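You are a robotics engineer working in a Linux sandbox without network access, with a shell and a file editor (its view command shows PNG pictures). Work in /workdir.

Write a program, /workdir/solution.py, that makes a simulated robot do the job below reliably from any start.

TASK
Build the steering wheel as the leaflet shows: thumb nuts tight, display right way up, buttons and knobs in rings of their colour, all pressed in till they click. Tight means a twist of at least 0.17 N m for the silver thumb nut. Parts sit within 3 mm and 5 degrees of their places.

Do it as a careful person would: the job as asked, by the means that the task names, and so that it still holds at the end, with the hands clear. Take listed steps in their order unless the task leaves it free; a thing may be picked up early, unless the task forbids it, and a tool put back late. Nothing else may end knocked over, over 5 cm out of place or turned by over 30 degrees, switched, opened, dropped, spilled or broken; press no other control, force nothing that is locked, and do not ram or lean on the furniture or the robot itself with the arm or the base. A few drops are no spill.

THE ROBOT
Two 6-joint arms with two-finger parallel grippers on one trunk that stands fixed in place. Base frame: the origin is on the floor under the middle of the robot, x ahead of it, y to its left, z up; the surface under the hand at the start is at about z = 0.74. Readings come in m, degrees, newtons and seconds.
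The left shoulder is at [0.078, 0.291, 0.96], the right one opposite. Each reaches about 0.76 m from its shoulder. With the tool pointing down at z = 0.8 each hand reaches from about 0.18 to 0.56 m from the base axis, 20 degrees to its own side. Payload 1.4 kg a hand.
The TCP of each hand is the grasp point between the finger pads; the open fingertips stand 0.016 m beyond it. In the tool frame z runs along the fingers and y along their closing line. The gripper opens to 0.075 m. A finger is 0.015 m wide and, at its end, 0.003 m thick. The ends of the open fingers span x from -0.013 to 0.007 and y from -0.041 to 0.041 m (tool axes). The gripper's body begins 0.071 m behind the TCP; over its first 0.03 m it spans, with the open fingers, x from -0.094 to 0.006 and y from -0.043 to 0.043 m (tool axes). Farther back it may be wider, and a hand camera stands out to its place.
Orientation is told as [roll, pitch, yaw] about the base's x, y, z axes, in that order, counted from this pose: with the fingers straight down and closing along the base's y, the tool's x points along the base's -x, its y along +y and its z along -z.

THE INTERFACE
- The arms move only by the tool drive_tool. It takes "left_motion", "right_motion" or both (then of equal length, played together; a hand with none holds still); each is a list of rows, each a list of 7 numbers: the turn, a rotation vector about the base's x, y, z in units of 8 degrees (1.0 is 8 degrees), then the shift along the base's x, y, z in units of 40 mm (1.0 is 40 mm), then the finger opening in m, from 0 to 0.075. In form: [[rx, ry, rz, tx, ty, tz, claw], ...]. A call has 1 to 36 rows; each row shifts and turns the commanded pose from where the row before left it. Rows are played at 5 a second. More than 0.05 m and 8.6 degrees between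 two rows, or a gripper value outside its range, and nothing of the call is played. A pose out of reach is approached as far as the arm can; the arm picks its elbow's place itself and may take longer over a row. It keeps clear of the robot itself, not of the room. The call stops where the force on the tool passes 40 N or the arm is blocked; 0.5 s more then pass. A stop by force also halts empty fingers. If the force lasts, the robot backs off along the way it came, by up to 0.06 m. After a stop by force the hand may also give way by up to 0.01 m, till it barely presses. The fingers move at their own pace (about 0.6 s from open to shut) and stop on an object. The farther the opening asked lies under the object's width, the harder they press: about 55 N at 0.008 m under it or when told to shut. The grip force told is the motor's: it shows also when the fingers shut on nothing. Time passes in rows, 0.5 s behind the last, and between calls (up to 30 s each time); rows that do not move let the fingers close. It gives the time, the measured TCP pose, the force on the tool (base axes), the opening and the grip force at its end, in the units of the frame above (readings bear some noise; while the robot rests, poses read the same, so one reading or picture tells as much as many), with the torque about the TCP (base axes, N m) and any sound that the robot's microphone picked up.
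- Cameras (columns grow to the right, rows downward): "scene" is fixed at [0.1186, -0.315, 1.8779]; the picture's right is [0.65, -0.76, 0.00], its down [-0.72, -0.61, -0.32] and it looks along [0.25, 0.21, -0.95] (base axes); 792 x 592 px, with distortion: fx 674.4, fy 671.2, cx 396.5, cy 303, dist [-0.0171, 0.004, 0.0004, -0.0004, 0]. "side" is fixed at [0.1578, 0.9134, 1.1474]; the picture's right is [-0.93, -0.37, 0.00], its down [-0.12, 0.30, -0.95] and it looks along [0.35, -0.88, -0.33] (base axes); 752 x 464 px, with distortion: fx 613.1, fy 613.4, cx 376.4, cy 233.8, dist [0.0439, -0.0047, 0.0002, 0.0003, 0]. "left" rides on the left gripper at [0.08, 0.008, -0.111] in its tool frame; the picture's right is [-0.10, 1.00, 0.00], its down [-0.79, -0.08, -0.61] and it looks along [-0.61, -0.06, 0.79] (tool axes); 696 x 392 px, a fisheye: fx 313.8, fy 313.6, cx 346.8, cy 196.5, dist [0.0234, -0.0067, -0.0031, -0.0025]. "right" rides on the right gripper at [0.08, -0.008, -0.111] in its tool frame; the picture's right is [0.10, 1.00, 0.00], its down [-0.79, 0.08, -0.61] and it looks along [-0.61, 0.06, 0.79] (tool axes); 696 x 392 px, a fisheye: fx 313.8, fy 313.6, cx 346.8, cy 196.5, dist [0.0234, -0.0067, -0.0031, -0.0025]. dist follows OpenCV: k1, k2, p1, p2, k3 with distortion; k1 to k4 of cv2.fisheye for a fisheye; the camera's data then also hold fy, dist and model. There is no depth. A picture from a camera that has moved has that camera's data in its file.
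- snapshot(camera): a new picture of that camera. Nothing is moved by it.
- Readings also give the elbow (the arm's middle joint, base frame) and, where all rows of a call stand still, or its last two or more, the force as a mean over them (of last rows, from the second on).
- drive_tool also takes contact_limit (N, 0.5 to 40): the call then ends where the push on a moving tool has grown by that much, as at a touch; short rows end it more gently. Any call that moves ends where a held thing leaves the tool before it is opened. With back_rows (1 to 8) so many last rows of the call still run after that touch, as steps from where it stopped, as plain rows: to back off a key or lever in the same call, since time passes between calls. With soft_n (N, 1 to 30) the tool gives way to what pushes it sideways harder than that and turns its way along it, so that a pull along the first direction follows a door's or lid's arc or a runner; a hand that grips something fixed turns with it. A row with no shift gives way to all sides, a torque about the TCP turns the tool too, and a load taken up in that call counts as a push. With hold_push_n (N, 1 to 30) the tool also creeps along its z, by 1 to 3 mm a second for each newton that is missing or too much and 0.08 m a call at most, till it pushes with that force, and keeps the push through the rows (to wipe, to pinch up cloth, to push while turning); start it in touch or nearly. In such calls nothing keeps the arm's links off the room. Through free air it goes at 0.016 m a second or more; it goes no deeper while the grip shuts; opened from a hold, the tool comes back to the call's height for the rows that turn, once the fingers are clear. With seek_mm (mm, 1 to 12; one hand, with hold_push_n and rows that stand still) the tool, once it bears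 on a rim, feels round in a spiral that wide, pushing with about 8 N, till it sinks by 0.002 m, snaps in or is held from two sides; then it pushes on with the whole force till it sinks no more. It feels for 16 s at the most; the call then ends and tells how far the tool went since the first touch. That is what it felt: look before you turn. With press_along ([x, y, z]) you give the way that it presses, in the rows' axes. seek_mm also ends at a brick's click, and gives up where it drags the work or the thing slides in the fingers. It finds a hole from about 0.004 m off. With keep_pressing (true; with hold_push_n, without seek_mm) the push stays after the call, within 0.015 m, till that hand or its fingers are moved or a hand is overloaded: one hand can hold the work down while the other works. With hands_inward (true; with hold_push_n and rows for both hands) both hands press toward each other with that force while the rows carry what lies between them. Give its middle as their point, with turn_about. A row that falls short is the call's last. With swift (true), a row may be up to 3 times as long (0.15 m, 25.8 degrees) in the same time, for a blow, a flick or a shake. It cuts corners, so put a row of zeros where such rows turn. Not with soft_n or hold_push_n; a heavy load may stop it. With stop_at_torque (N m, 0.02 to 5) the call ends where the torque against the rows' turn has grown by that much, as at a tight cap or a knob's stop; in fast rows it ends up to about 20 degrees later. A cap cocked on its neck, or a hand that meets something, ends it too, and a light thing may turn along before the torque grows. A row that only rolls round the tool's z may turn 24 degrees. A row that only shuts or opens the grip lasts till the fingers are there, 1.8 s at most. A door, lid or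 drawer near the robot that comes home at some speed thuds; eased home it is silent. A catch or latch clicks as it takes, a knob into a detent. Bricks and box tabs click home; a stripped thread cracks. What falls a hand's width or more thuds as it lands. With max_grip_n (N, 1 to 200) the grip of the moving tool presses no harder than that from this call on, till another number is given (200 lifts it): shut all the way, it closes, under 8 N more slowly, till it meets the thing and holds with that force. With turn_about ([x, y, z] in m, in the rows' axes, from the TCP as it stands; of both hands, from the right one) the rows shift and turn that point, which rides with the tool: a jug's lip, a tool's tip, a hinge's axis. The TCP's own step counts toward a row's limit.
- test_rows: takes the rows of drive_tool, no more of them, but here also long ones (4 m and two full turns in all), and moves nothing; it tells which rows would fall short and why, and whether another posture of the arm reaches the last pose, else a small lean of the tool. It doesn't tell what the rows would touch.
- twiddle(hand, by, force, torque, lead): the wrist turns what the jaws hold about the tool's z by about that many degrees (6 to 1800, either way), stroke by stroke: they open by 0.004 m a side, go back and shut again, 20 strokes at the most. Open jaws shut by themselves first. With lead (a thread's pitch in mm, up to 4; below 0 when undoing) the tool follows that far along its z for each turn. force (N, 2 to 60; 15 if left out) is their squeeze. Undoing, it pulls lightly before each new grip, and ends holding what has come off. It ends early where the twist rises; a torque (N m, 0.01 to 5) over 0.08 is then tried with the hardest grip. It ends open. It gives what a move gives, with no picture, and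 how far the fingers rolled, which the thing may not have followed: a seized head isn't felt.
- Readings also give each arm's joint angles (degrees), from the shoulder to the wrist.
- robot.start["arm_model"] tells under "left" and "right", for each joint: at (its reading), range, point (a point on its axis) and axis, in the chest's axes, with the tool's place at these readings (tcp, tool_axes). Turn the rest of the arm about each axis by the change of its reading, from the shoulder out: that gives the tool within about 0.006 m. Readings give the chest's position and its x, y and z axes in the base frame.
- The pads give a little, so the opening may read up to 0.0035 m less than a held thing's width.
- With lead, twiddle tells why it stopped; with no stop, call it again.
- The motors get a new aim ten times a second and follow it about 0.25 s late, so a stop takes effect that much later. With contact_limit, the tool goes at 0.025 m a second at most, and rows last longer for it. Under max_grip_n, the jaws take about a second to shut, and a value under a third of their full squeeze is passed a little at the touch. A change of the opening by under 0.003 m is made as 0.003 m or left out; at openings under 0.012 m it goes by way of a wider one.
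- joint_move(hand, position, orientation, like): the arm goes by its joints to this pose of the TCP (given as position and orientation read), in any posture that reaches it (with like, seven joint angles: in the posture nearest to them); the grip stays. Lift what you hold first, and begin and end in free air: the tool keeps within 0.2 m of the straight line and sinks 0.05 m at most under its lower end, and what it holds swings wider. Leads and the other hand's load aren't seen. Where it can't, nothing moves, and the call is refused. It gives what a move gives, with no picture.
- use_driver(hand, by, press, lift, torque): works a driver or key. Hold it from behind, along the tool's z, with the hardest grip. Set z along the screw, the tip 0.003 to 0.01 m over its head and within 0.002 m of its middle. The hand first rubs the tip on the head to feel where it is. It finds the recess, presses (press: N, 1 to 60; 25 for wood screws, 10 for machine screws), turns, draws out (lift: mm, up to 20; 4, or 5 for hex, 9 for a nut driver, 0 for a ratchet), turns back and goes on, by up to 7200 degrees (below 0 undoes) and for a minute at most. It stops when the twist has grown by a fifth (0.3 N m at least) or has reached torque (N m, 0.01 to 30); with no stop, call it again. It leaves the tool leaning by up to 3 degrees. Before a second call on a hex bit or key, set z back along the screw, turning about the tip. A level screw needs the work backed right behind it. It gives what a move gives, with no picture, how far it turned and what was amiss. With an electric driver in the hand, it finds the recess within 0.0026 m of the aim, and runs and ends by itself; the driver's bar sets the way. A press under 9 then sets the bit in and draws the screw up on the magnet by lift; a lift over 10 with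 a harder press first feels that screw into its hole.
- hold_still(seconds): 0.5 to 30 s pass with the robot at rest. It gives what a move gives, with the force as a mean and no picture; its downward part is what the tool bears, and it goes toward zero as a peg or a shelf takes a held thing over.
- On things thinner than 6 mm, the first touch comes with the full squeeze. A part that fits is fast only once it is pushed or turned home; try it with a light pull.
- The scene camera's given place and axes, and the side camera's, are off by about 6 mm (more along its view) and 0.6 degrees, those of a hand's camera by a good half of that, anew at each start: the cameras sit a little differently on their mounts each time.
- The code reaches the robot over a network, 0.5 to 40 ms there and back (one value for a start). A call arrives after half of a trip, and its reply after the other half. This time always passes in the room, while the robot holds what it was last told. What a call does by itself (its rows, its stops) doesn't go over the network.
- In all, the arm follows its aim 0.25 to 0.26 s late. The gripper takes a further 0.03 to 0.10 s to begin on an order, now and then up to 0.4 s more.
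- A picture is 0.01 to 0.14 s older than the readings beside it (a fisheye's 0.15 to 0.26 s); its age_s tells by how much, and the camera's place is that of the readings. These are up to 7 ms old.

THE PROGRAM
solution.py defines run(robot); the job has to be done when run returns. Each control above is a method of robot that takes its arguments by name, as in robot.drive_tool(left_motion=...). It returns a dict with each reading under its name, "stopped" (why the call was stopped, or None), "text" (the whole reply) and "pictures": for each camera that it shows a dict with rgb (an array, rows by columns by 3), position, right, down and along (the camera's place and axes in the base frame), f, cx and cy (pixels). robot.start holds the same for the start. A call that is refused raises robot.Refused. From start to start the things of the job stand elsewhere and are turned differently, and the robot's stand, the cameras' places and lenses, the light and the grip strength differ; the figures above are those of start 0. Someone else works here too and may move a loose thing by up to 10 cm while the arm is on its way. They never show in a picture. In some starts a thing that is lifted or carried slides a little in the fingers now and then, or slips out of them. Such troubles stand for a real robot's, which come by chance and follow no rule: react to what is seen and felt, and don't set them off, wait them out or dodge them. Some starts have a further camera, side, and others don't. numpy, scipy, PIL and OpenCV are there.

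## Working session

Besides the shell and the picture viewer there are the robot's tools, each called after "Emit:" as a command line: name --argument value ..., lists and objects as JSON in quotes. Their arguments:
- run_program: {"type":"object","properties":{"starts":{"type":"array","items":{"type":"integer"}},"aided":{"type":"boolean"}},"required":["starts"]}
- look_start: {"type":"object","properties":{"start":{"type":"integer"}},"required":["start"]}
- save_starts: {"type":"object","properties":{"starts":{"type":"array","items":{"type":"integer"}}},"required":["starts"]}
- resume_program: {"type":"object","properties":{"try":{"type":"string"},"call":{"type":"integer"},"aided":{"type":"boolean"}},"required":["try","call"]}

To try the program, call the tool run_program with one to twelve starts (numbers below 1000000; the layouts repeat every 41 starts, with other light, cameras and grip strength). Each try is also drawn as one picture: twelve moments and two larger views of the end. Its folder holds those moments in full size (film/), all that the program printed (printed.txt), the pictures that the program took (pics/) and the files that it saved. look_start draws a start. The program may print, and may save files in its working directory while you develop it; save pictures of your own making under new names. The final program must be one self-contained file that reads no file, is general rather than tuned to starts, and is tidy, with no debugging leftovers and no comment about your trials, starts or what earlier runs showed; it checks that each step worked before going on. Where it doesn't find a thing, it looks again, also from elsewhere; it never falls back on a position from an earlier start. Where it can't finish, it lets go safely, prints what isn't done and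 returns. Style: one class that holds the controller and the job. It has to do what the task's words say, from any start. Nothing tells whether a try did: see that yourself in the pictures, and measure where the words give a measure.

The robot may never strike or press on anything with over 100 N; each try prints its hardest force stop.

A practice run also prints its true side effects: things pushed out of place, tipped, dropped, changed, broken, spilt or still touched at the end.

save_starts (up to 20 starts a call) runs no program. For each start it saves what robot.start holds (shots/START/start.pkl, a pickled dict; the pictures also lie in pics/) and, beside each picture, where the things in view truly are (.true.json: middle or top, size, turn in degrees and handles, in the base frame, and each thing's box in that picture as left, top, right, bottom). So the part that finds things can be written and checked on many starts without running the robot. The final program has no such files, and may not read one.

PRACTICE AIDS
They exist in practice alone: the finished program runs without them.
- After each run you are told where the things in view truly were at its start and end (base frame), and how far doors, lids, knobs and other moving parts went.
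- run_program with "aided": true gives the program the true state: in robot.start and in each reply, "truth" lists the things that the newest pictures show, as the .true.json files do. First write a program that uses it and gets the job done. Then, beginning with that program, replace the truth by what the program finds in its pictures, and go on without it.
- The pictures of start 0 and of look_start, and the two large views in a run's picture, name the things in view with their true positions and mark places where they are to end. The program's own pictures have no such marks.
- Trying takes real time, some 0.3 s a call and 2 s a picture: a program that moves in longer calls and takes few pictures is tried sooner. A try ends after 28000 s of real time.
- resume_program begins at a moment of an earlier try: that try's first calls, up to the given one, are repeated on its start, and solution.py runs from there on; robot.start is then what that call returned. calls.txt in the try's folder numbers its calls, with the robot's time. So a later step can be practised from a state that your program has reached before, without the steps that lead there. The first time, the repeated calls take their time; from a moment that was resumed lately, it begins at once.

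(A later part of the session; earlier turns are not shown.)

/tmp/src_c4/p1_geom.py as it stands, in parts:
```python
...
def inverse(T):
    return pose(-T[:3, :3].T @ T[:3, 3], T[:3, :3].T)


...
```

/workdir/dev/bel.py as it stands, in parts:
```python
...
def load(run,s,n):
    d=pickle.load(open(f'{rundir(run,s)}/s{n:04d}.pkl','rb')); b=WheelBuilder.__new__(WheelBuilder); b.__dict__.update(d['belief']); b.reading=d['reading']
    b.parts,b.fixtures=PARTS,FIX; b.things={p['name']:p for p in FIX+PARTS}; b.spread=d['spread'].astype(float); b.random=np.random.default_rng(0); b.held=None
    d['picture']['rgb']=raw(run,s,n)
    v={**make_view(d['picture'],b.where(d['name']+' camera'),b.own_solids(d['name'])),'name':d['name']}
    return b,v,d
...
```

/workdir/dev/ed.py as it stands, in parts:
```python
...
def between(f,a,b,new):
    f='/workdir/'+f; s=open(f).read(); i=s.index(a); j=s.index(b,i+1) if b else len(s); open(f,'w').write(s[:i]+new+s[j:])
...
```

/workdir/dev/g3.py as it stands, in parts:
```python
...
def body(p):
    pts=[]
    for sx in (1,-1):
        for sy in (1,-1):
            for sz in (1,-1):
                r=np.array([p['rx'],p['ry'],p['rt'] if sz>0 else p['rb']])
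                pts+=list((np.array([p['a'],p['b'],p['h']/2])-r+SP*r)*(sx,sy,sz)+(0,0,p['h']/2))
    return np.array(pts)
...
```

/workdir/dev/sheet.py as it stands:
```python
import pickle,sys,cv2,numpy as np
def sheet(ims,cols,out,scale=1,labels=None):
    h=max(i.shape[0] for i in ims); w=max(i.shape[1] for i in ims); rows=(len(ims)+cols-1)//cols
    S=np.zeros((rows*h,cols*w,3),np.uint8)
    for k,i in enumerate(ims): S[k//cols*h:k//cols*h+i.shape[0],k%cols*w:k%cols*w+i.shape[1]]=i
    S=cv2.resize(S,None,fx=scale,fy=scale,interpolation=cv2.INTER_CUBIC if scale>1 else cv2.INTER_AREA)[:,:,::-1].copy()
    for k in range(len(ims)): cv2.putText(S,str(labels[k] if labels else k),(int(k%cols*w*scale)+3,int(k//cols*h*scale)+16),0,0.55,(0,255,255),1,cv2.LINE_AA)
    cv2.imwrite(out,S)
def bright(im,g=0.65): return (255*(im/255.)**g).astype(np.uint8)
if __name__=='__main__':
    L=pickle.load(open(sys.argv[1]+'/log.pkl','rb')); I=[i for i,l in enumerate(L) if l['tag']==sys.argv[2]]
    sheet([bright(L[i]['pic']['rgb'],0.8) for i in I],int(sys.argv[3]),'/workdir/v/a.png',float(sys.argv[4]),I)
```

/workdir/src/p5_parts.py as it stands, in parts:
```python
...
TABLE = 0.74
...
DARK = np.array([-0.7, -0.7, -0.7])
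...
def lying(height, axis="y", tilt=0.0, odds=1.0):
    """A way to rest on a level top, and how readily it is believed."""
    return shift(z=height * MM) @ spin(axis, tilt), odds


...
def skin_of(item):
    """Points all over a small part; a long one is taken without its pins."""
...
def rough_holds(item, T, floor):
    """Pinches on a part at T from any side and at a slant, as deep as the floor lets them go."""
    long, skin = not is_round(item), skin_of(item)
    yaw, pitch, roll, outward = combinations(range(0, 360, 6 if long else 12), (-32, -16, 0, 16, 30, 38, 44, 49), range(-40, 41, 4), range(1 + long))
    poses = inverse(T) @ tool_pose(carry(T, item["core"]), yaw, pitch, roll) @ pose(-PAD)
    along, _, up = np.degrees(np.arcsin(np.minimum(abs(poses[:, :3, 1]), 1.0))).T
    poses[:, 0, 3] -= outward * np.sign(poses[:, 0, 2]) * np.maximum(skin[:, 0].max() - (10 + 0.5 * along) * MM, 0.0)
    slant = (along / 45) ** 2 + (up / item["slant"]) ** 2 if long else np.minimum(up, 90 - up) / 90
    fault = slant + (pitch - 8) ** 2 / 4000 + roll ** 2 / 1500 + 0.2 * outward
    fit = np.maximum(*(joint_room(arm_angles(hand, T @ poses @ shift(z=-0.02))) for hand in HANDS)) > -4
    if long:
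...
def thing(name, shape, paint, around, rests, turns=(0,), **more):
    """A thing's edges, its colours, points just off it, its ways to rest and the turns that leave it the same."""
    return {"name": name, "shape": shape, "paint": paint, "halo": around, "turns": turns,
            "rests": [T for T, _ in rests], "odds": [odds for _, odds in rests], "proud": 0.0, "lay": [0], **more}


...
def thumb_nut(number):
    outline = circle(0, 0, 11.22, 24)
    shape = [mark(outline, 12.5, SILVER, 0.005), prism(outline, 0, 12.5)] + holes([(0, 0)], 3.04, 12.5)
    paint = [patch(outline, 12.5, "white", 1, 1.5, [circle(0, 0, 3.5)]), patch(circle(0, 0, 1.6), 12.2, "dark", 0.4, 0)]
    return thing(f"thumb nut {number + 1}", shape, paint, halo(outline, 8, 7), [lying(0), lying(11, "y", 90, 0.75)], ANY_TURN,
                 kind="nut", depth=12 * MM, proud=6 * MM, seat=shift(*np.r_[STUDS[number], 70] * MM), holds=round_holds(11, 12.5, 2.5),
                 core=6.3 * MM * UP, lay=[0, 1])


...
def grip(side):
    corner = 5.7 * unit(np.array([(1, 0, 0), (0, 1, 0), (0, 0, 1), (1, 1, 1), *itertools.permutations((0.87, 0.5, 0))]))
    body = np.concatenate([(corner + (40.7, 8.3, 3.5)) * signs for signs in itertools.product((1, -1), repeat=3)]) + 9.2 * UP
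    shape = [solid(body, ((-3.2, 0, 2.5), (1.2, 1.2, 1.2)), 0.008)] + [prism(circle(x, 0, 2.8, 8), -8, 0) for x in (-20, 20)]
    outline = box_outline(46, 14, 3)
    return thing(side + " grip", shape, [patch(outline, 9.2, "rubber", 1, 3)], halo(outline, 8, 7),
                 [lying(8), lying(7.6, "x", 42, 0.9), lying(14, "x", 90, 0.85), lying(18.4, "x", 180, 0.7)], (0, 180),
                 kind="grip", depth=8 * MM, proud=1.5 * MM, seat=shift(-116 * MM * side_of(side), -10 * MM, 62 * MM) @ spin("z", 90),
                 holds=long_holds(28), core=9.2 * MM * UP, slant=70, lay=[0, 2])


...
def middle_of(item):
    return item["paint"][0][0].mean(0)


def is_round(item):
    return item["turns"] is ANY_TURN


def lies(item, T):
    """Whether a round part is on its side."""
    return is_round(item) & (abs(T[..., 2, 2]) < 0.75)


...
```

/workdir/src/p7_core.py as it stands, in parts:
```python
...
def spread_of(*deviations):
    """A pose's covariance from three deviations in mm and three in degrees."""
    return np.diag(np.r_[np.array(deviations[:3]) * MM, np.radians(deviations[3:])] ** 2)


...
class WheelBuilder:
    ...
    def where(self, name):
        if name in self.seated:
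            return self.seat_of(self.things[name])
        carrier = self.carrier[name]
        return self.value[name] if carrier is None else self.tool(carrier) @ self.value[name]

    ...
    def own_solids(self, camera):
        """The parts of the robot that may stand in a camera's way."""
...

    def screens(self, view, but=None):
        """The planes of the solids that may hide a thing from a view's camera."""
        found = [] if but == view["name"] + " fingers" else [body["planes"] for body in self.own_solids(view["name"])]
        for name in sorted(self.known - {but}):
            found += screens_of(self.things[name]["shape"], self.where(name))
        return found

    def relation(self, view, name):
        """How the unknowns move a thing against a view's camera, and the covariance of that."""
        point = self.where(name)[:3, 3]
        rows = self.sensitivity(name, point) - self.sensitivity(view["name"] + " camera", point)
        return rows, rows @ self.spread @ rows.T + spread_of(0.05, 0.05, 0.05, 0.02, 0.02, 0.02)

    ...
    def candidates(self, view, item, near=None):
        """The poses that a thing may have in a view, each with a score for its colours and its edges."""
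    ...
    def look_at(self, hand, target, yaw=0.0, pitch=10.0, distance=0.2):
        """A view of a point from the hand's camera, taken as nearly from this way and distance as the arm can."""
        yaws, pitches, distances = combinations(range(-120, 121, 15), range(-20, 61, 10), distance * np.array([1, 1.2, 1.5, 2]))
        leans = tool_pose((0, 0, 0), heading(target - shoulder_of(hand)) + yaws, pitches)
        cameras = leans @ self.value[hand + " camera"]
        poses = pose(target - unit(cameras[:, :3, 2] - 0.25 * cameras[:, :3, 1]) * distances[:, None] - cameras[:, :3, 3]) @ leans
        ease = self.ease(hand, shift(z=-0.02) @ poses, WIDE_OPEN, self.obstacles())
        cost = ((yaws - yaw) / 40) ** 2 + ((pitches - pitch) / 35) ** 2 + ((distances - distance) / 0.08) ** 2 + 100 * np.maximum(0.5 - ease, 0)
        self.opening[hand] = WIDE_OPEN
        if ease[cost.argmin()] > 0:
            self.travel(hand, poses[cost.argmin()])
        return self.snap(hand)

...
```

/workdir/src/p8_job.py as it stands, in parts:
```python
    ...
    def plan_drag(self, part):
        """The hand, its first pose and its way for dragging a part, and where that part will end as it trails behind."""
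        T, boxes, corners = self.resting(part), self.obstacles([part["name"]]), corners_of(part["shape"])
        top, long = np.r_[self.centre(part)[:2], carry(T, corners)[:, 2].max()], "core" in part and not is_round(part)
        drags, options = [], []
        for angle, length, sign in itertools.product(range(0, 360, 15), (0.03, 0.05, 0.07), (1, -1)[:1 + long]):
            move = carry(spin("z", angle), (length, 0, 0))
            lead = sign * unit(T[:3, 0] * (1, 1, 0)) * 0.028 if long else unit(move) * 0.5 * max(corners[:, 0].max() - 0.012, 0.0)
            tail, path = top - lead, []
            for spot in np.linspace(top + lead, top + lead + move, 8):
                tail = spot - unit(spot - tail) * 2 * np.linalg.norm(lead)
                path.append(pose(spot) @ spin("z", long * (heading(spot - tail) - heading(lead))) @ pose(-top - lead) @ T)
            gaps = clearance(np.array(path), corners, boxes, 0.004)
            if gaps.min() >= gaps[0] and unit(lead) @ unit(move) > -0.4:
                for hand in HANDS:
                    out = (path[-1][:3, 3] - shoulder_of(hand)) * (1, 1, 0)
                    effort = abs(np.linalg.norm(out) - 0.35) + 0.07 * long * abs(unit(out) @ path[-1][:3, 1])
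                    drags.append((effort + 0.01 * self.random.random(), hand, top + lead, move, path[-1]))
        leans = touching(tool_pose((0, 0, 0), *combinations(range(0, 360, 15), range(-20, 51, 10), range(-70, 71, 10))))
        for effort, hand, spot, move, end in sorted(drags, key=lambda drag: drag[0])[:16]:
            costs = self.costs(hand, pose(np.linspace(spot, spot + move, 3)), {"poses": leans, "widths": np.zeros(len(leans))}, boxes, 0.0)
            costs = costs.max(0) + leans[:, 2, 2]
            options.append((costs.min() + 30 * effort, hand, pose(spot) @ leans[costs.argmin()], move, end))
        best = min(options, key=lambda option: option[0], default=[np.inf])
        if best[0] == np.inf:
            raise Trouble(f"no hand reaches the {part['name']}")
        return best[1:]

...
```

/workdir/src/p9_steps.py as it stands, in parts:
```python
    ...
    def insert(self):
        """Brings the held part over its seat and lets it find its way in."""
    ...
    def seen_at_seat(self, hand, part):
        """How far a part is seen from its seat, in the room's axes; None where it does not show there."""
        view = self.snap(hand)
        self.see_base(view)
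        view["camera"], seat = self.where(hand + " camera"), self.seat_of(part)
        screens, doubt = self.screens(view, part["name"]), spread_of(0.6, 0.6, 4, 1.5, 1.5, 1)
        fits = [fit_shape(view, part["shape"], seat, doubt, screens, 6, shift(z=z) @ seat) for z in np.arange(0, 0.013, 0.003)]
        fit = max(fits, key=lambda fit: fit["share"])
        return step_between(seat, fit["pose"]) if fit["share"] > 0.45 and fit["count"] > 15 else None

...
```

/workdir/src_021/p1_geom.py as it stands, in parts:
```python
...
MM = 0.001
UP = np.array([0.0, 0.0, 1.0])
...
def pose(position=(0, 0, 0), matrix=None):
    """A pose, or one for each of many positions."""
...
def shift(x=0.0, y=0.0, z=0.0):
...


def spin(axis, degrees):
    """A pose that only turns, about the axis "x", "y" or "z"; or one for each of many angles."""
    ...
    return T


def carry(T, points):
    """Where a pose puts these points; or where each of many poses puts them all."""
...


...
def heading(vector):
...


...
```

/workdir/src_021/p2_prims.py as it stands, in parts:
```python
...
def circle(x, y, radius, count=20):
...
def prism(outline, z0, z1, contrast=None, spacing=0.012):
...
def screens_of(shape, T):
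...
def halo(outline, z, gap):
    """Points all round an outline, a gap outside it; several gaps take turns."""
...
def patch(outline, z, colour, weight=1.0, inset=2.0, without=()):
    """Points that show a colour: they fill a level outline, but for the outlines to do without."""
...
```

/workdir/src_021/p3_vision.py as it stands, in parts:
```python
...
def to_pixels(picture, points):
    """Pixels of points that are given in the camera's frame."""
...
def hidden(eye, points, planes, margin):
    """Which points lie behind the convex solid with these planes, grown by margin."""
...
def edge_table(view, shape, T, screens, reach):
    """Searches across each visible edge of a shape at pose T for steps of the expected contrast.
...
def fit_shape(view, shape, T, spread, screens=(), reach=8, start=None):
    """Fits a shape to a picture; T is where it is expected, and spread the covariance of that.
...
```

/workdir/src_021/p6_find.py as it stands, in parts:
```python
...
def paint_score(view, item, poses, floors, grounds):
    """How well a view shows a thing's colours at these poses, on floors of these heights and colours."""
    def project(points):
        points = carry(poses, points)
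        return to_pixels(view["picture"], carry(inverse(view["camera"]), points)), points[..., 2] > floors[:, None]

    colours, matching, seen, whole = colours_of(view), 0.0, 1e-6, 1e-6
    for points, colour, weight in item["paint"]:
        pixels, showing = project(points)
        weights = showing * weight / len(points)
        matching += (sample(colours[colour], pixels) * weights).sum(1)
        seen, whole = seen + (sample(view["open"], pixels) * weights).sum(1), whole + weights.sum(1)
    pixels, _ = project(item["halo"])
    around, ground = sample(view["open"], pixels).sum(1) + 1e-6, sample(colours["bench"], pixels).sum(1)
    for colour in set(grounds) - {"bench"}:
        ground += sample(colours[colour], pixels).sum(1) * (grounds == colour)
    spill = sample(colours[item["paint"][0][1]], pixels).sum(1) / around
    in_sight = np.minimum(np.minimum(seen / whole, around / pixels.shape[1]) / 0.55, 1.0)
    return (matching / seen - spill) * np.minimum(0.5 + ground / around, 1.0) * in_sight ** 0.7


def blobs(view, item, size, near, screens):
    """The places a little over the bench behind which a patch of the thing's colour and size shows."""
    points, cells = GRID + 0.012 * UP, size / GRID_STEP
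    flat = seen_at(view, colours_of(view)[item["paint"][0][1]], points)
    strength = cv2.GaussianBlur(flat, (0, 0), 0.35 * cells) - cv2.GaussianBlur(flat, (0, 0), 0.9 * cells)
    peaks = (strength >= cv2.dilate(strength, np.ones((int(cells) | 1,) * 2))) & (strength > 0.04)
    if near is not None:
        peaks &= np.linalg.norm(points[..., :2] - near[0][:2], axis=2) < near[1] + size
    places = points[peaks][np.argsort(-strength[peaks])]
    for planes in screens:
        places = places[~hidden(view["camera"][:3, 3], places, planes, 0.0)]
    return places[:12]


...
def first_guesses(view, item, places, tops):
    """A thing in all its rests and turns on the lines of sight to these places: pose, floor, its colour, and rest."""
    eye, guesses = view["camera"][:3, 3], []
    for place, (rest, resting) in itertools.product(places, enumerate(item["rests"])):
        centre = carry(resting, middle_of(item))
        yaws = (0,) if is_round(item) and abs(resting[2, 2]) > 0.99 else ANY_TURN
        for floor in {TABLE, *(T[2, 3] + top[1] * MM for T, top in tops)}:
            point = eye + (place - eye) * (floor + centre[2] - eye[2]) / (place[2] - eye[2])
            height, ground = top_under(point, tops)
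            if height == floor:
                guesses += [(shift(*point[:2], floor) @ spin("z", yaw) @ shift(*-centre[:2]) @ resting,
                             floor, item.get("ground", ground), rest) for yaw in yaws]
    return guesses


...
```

View /workdir/v/a.png

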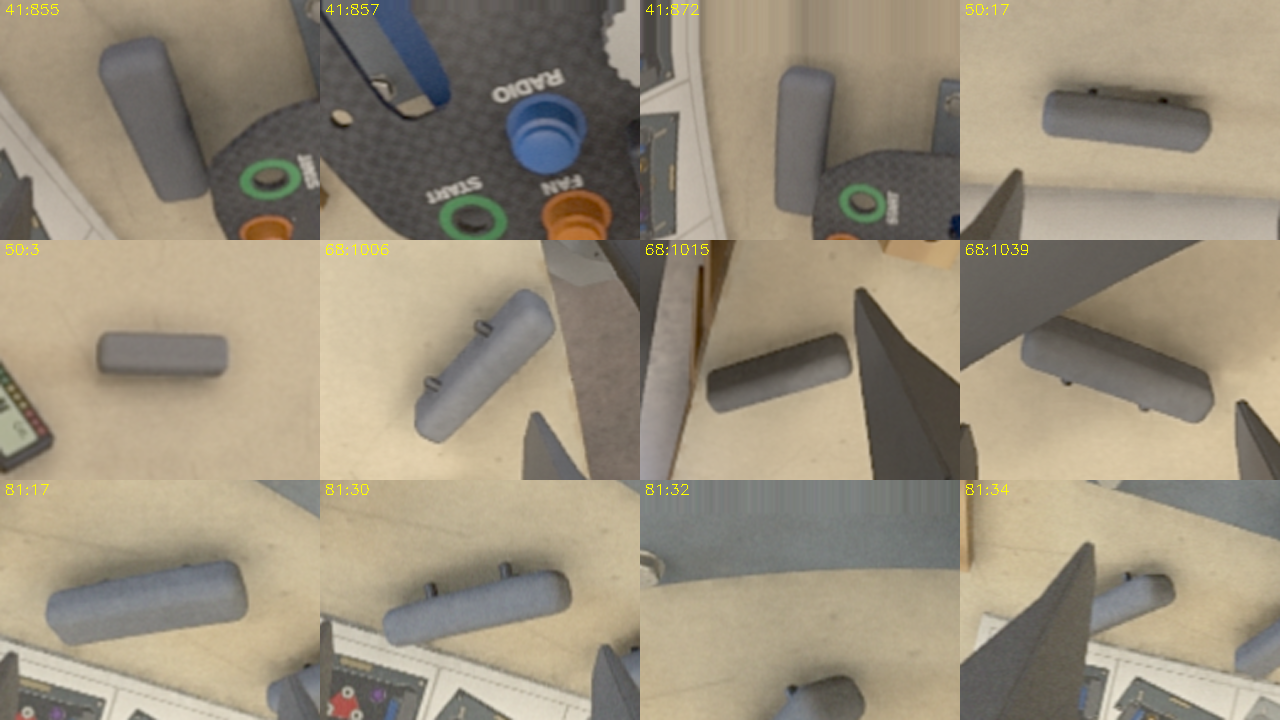

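```bash
cd /workdir && dev/L 021 41 846 880 170 | grep -v ' d [lr] ' | cut -c1-150 | head -32; dev/L 021 50 3 26 170 | grep -v ' d [lr] ' | grep -v 'button\|nut\|knob\|plate\|spacer\|bar\|fingers' | cut -c1-130 | head -24
```

```text
[847] see r wheel plate ok 0.92 n87 [-0.2 1.7 0.1 0.3 0. -0.] sd [1.7 1.9 2. 0.3 0.3 0.3] | true [498 -46 800] y-90 t0 bel-true [-2.6 -2.3 0.] y-91 t0
[853] see r wheel plate ok 0.90 n99 [-0.8 -0. 0.8 0.1 0.1 -0.1] sd [2.4 2.7 2.9 0.4 0.5 0.4] | true [498 -46 800] y-90 t0 bel-true [-2.6 -2.3 0.] y-91
[853] seen_at_seat -> (([0.5, 0.6, 0.4, 0.1, 0.6, 1.]), '')
[853] ==== right grip t1792
[853] plan -> right cost 1.82 tool [592 -168 767 82 48 0] rel pitch 48 w28.0 seat
[855] see r wheel plate ok 0.93 n192 [-0.8 -0.3 -1.3 -0.1 -0. 0.3] sd [3.3 3. 3.3 0.4 0.6 0.5] | true [498 -46 800] y-90 t0 bel-true [-2.6 -2.3 0.] y-
[855] spot r right grip 0.62 p0.64 e0.93 r0 [591 -146 748 -98 0] 
[857] see r wheel plate ok 0.98 n218 [1.2 1.3 0.3 0. -0.4 0.] sd [3.5 3.3 3.5 0.4 0.6 0.5] | true [498 -46 800] y-90 t0 bel-true [-2.6 -2.3 0.] y-91 t
[857] spot r right grip 0.65 p0.75 e0.74 r0 [470 -146 810 0 0] 
[859] see r wheel plate ok 0.86 n150 [-0.6 -1. 0.6 0.1 0.1 0.] sd [3.7 3.4 3.6 0.4 0.6 0.5] | true [498 -46 800] y-90 t0 bel-true [-2.6 -2.3 0.] y-91 
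[861] see r wheel plate ok 0.81/0.81 n155 [-2.3 -0.8 -0.7 -0. 0.3 0.2] sd [3.9 3.4 3.6 0.4 0.6 0.5] | true [498 -46 800] y-90 t0 bel-true [-2.6 -2.3 0
[861] plan -> right cost 0.04 tool [469 -146 830 0 8 0] rel pitch 8 w28.0 seat
[863] see r right grip NO 0.29/0.32 n172 [-1. 0.3 -5.5 0.2 1.1 -2.2] sd [3.3 3.3 3.2 0.5 0.7 0.6] 
[863] TROUBLE in approach the right grip does not show under the fingers
[863] recover 
[864] ==== right grip t1816
[864] plan -> right cost 0.30 tool [464 -146 830 0 40 0] rel pitch 40 w28.0 seat
[866] see r wheel plate ok 0.82/0.83 n178 [-1. -0.9 0.5 -0.1 0.1 0.1] sd [4. 3.6 3.9 0.4 0.6 0.5] | true [498 -46 800] y-90 t0 bel-true [-2.7 -2.4 0.]
[866] spot r right grip 0.72 p0.72 e0.98 r0 [591 -146 748 -99 0] 
[868] see r wheel plate ok 0.97 n206 [1.7 2.1 0. 0.1 -0.4 0.1] sd [3.4 3.3 3.5 0.4 0.6 0.5] | true [498 -46 800] y-90 t0 bel-true [-2.6 -2.3 0.] y-91 
[868] spot r right grip 0.66 p0.75 e0.75 r0 [470 -147 810 1 0] 
[870] see r wheel plate ok 0.86 n152 [-1. -1. 0.6 0.1 0.2 0.1] sd [3.7 3.4 3.6 0.4 0.6 0.5] | true [498 -46 800] y-90 t0 bel-true [-2.7 -2.4 0.] y-91 
[872] see r wheel plate ok 0.79/0.79 n155 [-1.9 -1. -0.8 -0.1 0.2 0.2] sd [4. 3.4 3.7 0.4 0.7 0.5] | true [498 -46 800] y-90 t0 bel-true [-2.7 -2.4 -0
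[872] spot r right grip 0.48 p0.55 e0.73 r0 [588 -175 748 81 0] 
[872] plan -> right cost 0.29 tool [587 -180 769 81 36 0] rel pitch 36 w28.0 seat
[874] see r right grip ok 0.70/0.70 n171 [3.5 22.5 4. -0.4 -0.9 0.8] sd [3.2 3.6 3.7 0.4 0.7 0.7] 
[876] see r right grip ok 0.88 n197 [0.2 8.9 -1.5 0.1 -0.1 0.4] sd [2.1 2.5 2.7 0.3 0.5 0.3] 
[878] TROUBLE in pick the fingers met something beside the right grip
[878] recover 
[879] ==== right grip t1842
[879] plan -> right cost 0.84 tool [587 -185 769 80 24 0] rel pitch 24 w28.0 seat
[3] spot s rack 0.86 p0.89 e0.92 r0 [339 -92 740 -90 0] 
[3] spot s tray 0.83 p0.91 e0.83 r0 [541 -408 740 -88 0] 
[3] spot s leaflet 0.79 p0.79 e1.00 r0 [689 23 743 -85 60] 
[3] spot s jig 0.67 p0.70 e0.90 r0 [536 -93 740 -90 0] 
[3] spot s left grip 0.83 p0.86 e0.93 r0 [783 -477 748 -98 0] 
[3] spot s display 0.76 p0.77 e0.97 r0 [752 -355 748 -155 0] | true [754 -359 752] y-155 t0 bel-true [-1.9 4.2 0.] y-155 t0
[3] spot s right grip 0.48 p0.53 e0.82 r0 [708 -718 748 -180 0] 
[3] search -> ['missing']
[3] ==== left grip aside t8
[3] plan -> None
[5] see r jig ok 0.96 n267 [5.8 0.6 3. 0.7 -1.5 -2.2] sd [23.3 23.2 21.8 2.4 3.3 2.9] 
[7] see r jig ok 0.89 n240 [0.2 0.6 0.8 0.2 0. -0.] sd [4.5 4.2 4.3 0.5 0.8 0.6] 
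[9] see r jig ok 0.89 n263 [-0.9 -0.9 0.3 -0. 0.1 0.2] sd [3.7 3.3 3.4 0.4 0.6 0.5] 
[11] see r jig ok 0.93 n353 [2. 4.2 2.7 0.6 -0.2 -0.4] sd [4.7 4.6 4.9 0.6 0.7 0.6] 
[13] see r jig ok 0.91 n313 [-2.3 0.5 -0.6 0.1 0.1 -0.1] sd [4. 4.3 4.1 0.5 0.7 0.6] 
[15] see r jig ok 0.84/0.84 n236 [-1.8 -0.5 0.2 0.2 -0. -0.1] sd [4.3 3.9 4.1 0.4 0.7 0.5] 
[17] spot r left grip 0.77 p0.84 e0.82 r1 [798 -491 748 -97 42] 
[19] spot r left grip 0.66 p0.80 e0.64 r1 [827 -490 748 -109 42] 
[21] see r left grip ok 0.65/0.70 n115 [-6.8 -0.7 3.7 0.3 -0.2 2.6] sd [3.4 4.9 5.3 0.5 0.6 1.9] 
[21] plan -> None
[21] drag 
[21] TROUBLE in plan_drag no hand reaches the left grip
[21] recover 
[22] ==== left grip aside t50
```

```bash
cd /workdir && dev/M 021 41 857 50:3 cols=2 w=640
```

```text
(no output)
```

View /workdir/v/a.png

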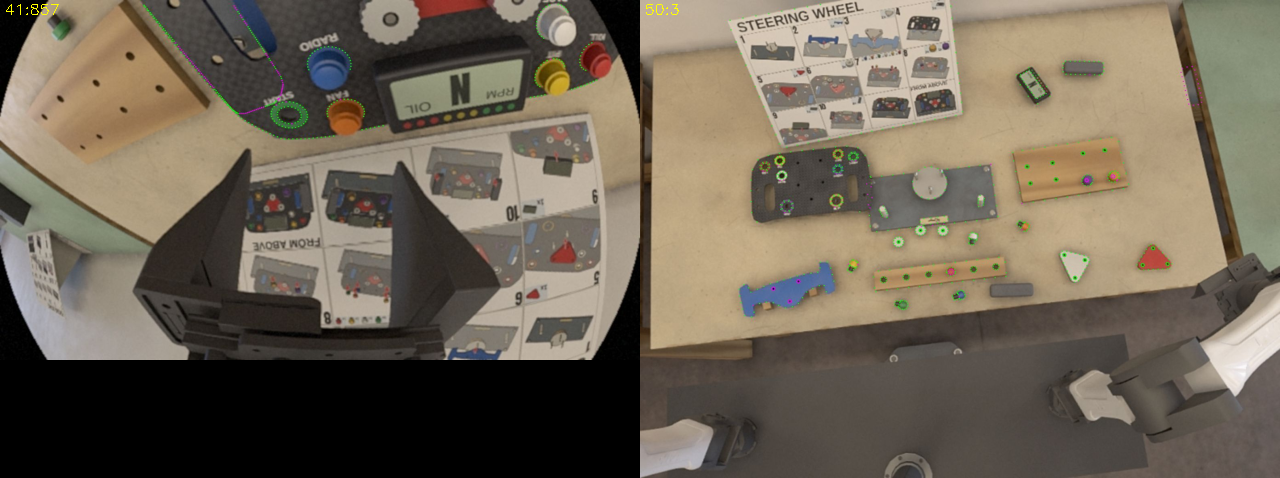

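```bash
cd /workdir && cat > /tmp/e2.py <<'EOF'
import sys; sys.path.insert(0,'dev'); from ed import *
sub(P6,'''    def project(points):
        points = carry(poses, points)
''','''    def project(points, frames=poses):
        points = carry(frames, points)
''')
sub(P6,'''    pixels, _ = project(item["halo"])
''','''    pixels, _ = project(item["halo"], levelled(item, poses))
''')
sub(P6,'''    cells = ''' if False else '''    strength = cv2.GaussianBlur(flat''','''    flat = cv2.morphologyEx(flat, cv2.MORPH_TOPHAT, np.ones((int(1.8 * cells) | 1,) * 2))
    strength = cv2.GaussianBlur(flat''')
sub(P6,"            if height == floor:\n","            if height == floor and ground not in item.get(\"lost on\", ()):\n")
sub(P5,'''def lies(item, T):''','''def is_long(item):
    return "core" in item and not is_round(item)


def levelled(item, poses):
    """These poses of a thing; a long part is rolled upright about its core."""
    if not is_long(item):
        return poses
    yaws = np.degrees(np.arctan2(poses[:, 1, 0], poses[:, 0, 0]))
    return pose(carry(poses, [item["core"]])[:, 0]) @ spin("z", yaws) @ pose(-item["core"])


def lies(item, T):''')
sub(P5,"long, skin = not is_round(item), skin_of(item)","long, skin = is_long(item), skin_of(item)")
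sub(P8,'"core" in part and not is_round(part)','is_long(part)')
sub(P5,"+ [prism(circle(x, 0, 2.8, 8), -8, 0) for x in (-20, 20)]","+ [prism(circle(x, 0, 2.8, 8), -8, 0, DARK, 0.003) for x in (-20, 20)]")
sub(P5,'''    return thing(side + " grip", shape, [patch(outline, 9.2, "rubber", 1, 3)], halo(outline, 8, 7),''','''    paint = [patch(outline, 9.2, "rubber", 1, 3), (np.array([(x, 0, z) for x in (-20, 20) for z in (-3.5, -6)]) * MM, "rubber", 0.2)]
    return thing(side + " grip", shape, paint, halo(outline, 9.2, (7, 12)),''')
sub(P5,"lying(14, \"x\", 90, 0.85)","lying(14, \"x\", 90, 0.95)")
sub(P5,'''lying(7.6, "x", 42, 0.9)''','''lying(7.6, "x", 42, 0.95)''')
sub(P5,'''slant=70, lay=[0, 2])''','''slant=70, lay=[0, 2], unseen_on=("grey", "black"), shows=0.8)''')
sub(P6,'item.get("lost on", ())','item.get("unseen_on", ())')
sub(P5,'''core=6.3 * MM * UP, lay=[0, 1])''','''core=6.3 * MM * UP, lay=[0, 1], shows=0.8)''')
sub(P5,'''"proud": 0.0, "lay": [0],''','''"proud": 0.0, "lay": [0], "shows": 0.5,''')
sub(P9,'fit["share"] > 0.45 and','fit["share"] > part["shows"] and')
sub(P7,'''        cost = ((yaws - yaw) / 40) ** 2''','''        eyes, solids = (poses @ self.value[hand + " camera"])[:, :3, 3], self.things_screens()
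        covered = sum(hidden(target, eyes, planes, margin) for planes in solids for margin in (0.0, 0.02))
        cost = 3.0 * covered + ((yaws - yaw) / 40) ** 2''')
sub(P7,''' + ((distances - distance) / 0.08) ** 2 + 100 * np.maximum(0.5 - ease, 0)''',''' + ((distances - distance) / 0.08) ** 2
        cost += 100 * np.maximum(0.5 - ease, 0)''')
between(P7,"    def screens(","    def relation(",'''    def things_screens(self, but=None):
        return [planes for name in sorted(self.known - {but}) for planes in screens_of(self.things[name]["shape"], self.where(name))]

    def screens(self, view, but=None):
        """The planes of the solids that may hide a thing from a view's camera."""
        own = [] if but == view["name"] + " fingers" else self.own_solids(view["name"])
        return [body["planes"] for body in own] + self.things_screens(but)

''')
EOF
python /tmp/e2.py && cat dev/core.py | head -5 && cat > dev/gq.py <<'EOF'
import sys,re
sys.path.insert(0,'dev')
from bel import *
for a in sys.argv[2:]:
    s,g,xy,ns=a.split(':'); name={'l':'left grip','r':'right grip'}[g]
    for n in ns.split(','):
        b,v,D=load(sys.argv[1],s,int(n)); b.brought=set(); b.known=set(b.known)-{name}; p=np.r_[np.array(xy.split(','),float)*MM,.75]
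        C=sorted(b.candidates(v,b.things[name],(p,.13)),key=lambda o:-o['score']); seen=[]; out=[]
        for o in C:
            c=carry(o['pose'],middle_of(o['item']))*1e3; key=(o['rest'],round(heading(o['pose'][:3,0])/90)*(o['rest'] in(1,2)),round(c[0]/40),round(c[1]/40))
            if key not in seen: seen.append(key); out.append(f"r{o['rest']} {o['score']:.2f}(p{o['paint']:.2f} e{o['share']:.2f}) {c[0]:.0f},{c[1]:.0f} y{heading(o['pose'][:3,0]):.0f}")
        print(s,n,' | '.join(out[:3]))
EOF
python dev/gq.py 021 68:r:260,-186:1006,1008,1011,1013,1015,1039 81:l:700,-152:17,19,30,32,34,41 50:l:785,-481:17,19,21,24,26 41:r:591,-146:855,857,859,861,872 41:l:645,-400:817,819
```

```text
import pickle,sys
import glob
exec(compile(''.join(open(f).read() for f in sorted(glob.glob('/workdir/src/p*.py'))),'src','exec'))
from sheet import sheet,bright
DOWN=np.diag([-1.,1.,-1.])
68 1006 r0 0.76(p0.85 e0.79) 254,-186 y-143 | r1 0.74(p0.80 e0.85) 255,-183 y37 | r1 0.66(p0.83 e0.60) 255,-182 y-143
68 1008 r1 0.60(p0.68 e0.75) 255,-182 y-143 | r0 0.59(p0.71 e0.67) 255,-181 y37 | r1 0.45(p0.59 e0.54) 264,-175 y-143
68 1011 r0 0.68(p0.76 e0.78) 258,-188 y37 | r1 0.65(p0.73 e0.80) 260,-188 y-143 | r0 0.56(p0.71 e0.56) 202,-102 y-89
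68 1013 r1 0.65(p0.71 e0.82) 260,-191 y-140 | r3 0.41(p0.54 e0.52) 260,-197 y-139 | r2 0.35(p0.51 e0.38) 281,-174 y34
68 1015 r0 0.72(p0.75 e0.91) 257,-189 y-142 | r1 0.67(p0.69 e0.96) 258,-191 y-142 | r1 0.54(p0.71 e0.52) 262,-195 y38
68 1039 r0 0.68(p0.76 e0.78) 259,-187 y37 | r1 0.65(p0.73 e0.80) 260,-188 y-143 | r1 0.57(p0.72 e0.58) 266,-191 y37
81 17 r0 0.58(p0.61 e0.91) 696,-163 y140 | r1 0.47(p0.49 e0.91) 698,-161 y-41 | r1 0.41(p0.56 e0.46) 703,-156 y139
81 19 r0 0.71(p0.71 e0.99) 699,-159 y139 | r1 0.58(p0.63 e0.86) 703,-160 y-41 | r1 0.46(p0.63 e0.47) 708,-158 y138
81 30 r1 0.50(p0.56 e0.77) 707,-152 y148 | r0 0.40(p0.62 e0.30) 706,-155 y-23 | r1 0.29(p0.49 e0.17) 712,-152 y-32
81 32 r0 0.62(p0.80 e0.56) 703,-147 y149 | r1 0.61(p0.74 e0.65) 713,-149 y148 | r1 0.61(p0.75 e0.63) 705,-145 y-32
81 34 r0 0.81(p0.89 e0.82) 702,-150 y-31 | r1 0.74(p0.82 e0.82) 710,-152 y149 | r1 0.70(p0.81 e0.72) 704,-149 y-31
81 41 r0 0.68(p0.82 e0.67) 714,-145 y-32 | r1 0.64(p0.74 e0.72) 720,-146 y148 | r1 0.62(p0.73 e0.71) 715,-143 y-32
50 17 r0 0.55(p0.58 e0.89) 787,-487 y-96 | r1 0.27(p0.43 e0.27) 801,-455 y29 | r0 0.26(p0.44 e0.20) 791,-522 y-11
50 19 r0 0.42(p0.51 e0.65) 819,-488 y72 | r0 0.33(p0.48 e0.40) 823,-456 y165 | r3 0.32(p0.37 e0.72) 839,-496 y-108
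50 21 r0 0.42(p0.51 e0.67) 827,-492 y73 | r0 0.35(p0.47 e0.51) 830,-529 y-19 | r0 0.34(p0.49 e0.39) 827,-459 y175
50 24 r3 0.38(p0.39 e0.95) 824,-490 y74 | r0 0.32(p0.43 e0.47) 811,-522 y172 | r0 0.31(p0.46 e0.34) 821,-458 y10
50 26 r0 0.34(p0.43 e0.57) 835,-537 y150 | r0 0.34(p0.47 e0.42) 839,-461 y-18 | r0 0.33(p0.49 e0.36) 816,-525 y-31
41 855 r0 0.68(p0.70 e0.92) 590,-147 y-98 | r1 0.58(p0.65 e0.79) 591,-143 y-98 | r1 0.54(p0.63 e0.72) 593,-142 y82
41 857 
41 859 r1 0.60(p0.65 e0.85) 600,-149 y78 | r1 0.44(p0.60 e0.48) 587,-172 y150 | r0 0.41(p0.63 e0.30) 597,-176 y-23
41 861 r0 0.72(p0.73 e0.97) 588,-147 y-98 | r1 0.63(p0.68 e0.86) 589,-145 y-98 | r1 0.59(p0.69 e0.71) 591,-144 y81
41 872 r0 0.72(p0.73 e0.97) 588,-148 y-98 | r1 0.64(p0.69 e0.85) 589,-146 y-98 | r1 0.60(p0.69 e0.73) 592,-145 y81
41 817 r0 0.60(p0.62 e0.94) 642,-404 y-50 | r1 0.47(p0.49 e0.93) 644,-402 y-50 | r1 0.41(p0.57 e0.45) 650,-396 y130
41 819 r0 0.83(p0.85 e0.97) 643,-406 y-51 | r1 0.72(p0.81 e0.79) 645,-410 y-51 | r1 0.72(p0.80 e0.80) 645,-409 y129
```

```bash
cd /workdir && cat > dev/gr.py <<'EOF'
import sys,re
sys.path.insert(0,'dev')
from bel import *
ims=[]
for a in sys.argv[2:]:
    s,g,xy,ns=a.split(':'); name={'l':'left grip','r':'right grip'}[g]
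    for n in ns.split(','):
        b,v,D=load(sys.argv[1],s,int(n)); b.known=set(b.known)-{name}; x,y,yaw=map(float,xy.split(',')); it=b.things[name]; F=[]
        for roll in range(-180,180,15):
            T=shift(x*MM,y*MM,TABLE+.014)@spin('z',yaw)@spin('x',roll)@pose(-it['core']); T0=T
            for reach in (24,10,5): f=fit_shape(v,it['shape'],T,spread_of(10,10,1,3,3,6),b.screens(v,name),reach); T=f['pose']
            F.append((f['share'],f['count'],np.degrees(np.arctan2(T[2,1],T[2,2])),T))
        F.sort(key=lambda f:-f[0]); print(s,n,[(round(f[0],2),f[1],round(f[2])) for f in F[:6]])
        T=F[0][3]; k=3.4; im=(255*(v['picture']['rgb']/255.)**.6).astype(np.uint8); c=to_pixels(v['picture'],carry(inverse(v['camera']),carry(T,it['core']))).round()
        im=cv2.resize(cv2.getRectSubPix(im,(141,111),tuple(map(float,c))),None,fx=3,fy=3,interpolation=cv2.INTER_CUBIC)
        for p in edge_table(v,it['shape'],T,[],3)['pixels']: cv2.circle(im,tuple(np.round((p-c+(70.5,55.5))*3-.5).astype(int)),1,(255,0,0),-1)
        cv2.putText(im,f'{s}:{n} roll {F[0][2]:.0f}',(4,14),0,.5,(255,255,0)); ims.append(im)
ims+=[0*ims[0]]*(-len(ims)%3)
cv2.imwrite('v/a.png',np.vstack([np.hstack(ims[i:i+3]) for i in range(0,len(ims),3)])[:,:,::-1])
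EOF
python dev/gr.py 021 68:r:257,-186,37:1006,1008,1015 81:l:700,-158,139:19 81:l:706,-150,148:30 50:l:790,-487,-96:17
```

```text
68 1006 [(0.92, 204, -91), (0.92, 204, -91), (0.91, 204, -91), (0.91, 127, 76), (0.91, 207, -91), (0.91, 202, -91)]
68 1008 [(0.82, 169, -90), (0.82, 171, -90), (0.75, 134, -47), (0.74, 140, -72), (0.72, 130, -18), (0.71, 129, -29)]
68 1015 [(0.99, 96, -90), (0.97, 95, -78), (0.97, 104, -94), (0.97, 107, -95), (0.97, 92, -61), (0.97, 96, -49)]
81 19 [(1.0, 131, -2), (1.0, 130, -1), (1.0, 128, 0), (0.98, 131, -9), (0.88, 142, 7), (0.86, 127, -44)]
81 30 [(0.82, 176, 22), (0.82, 176, 22), (0.81, 209, 37), (0.81, 176, 22), (0.77, 216, 40), (0.76, 216, 41)]
50 17 [(0.91, 147, -7), (0.91, 147, -6), (0.91, 147, -7), (0.91, 147, -6), (0.9, 119, 111), (0.9, 113, 111)]
```

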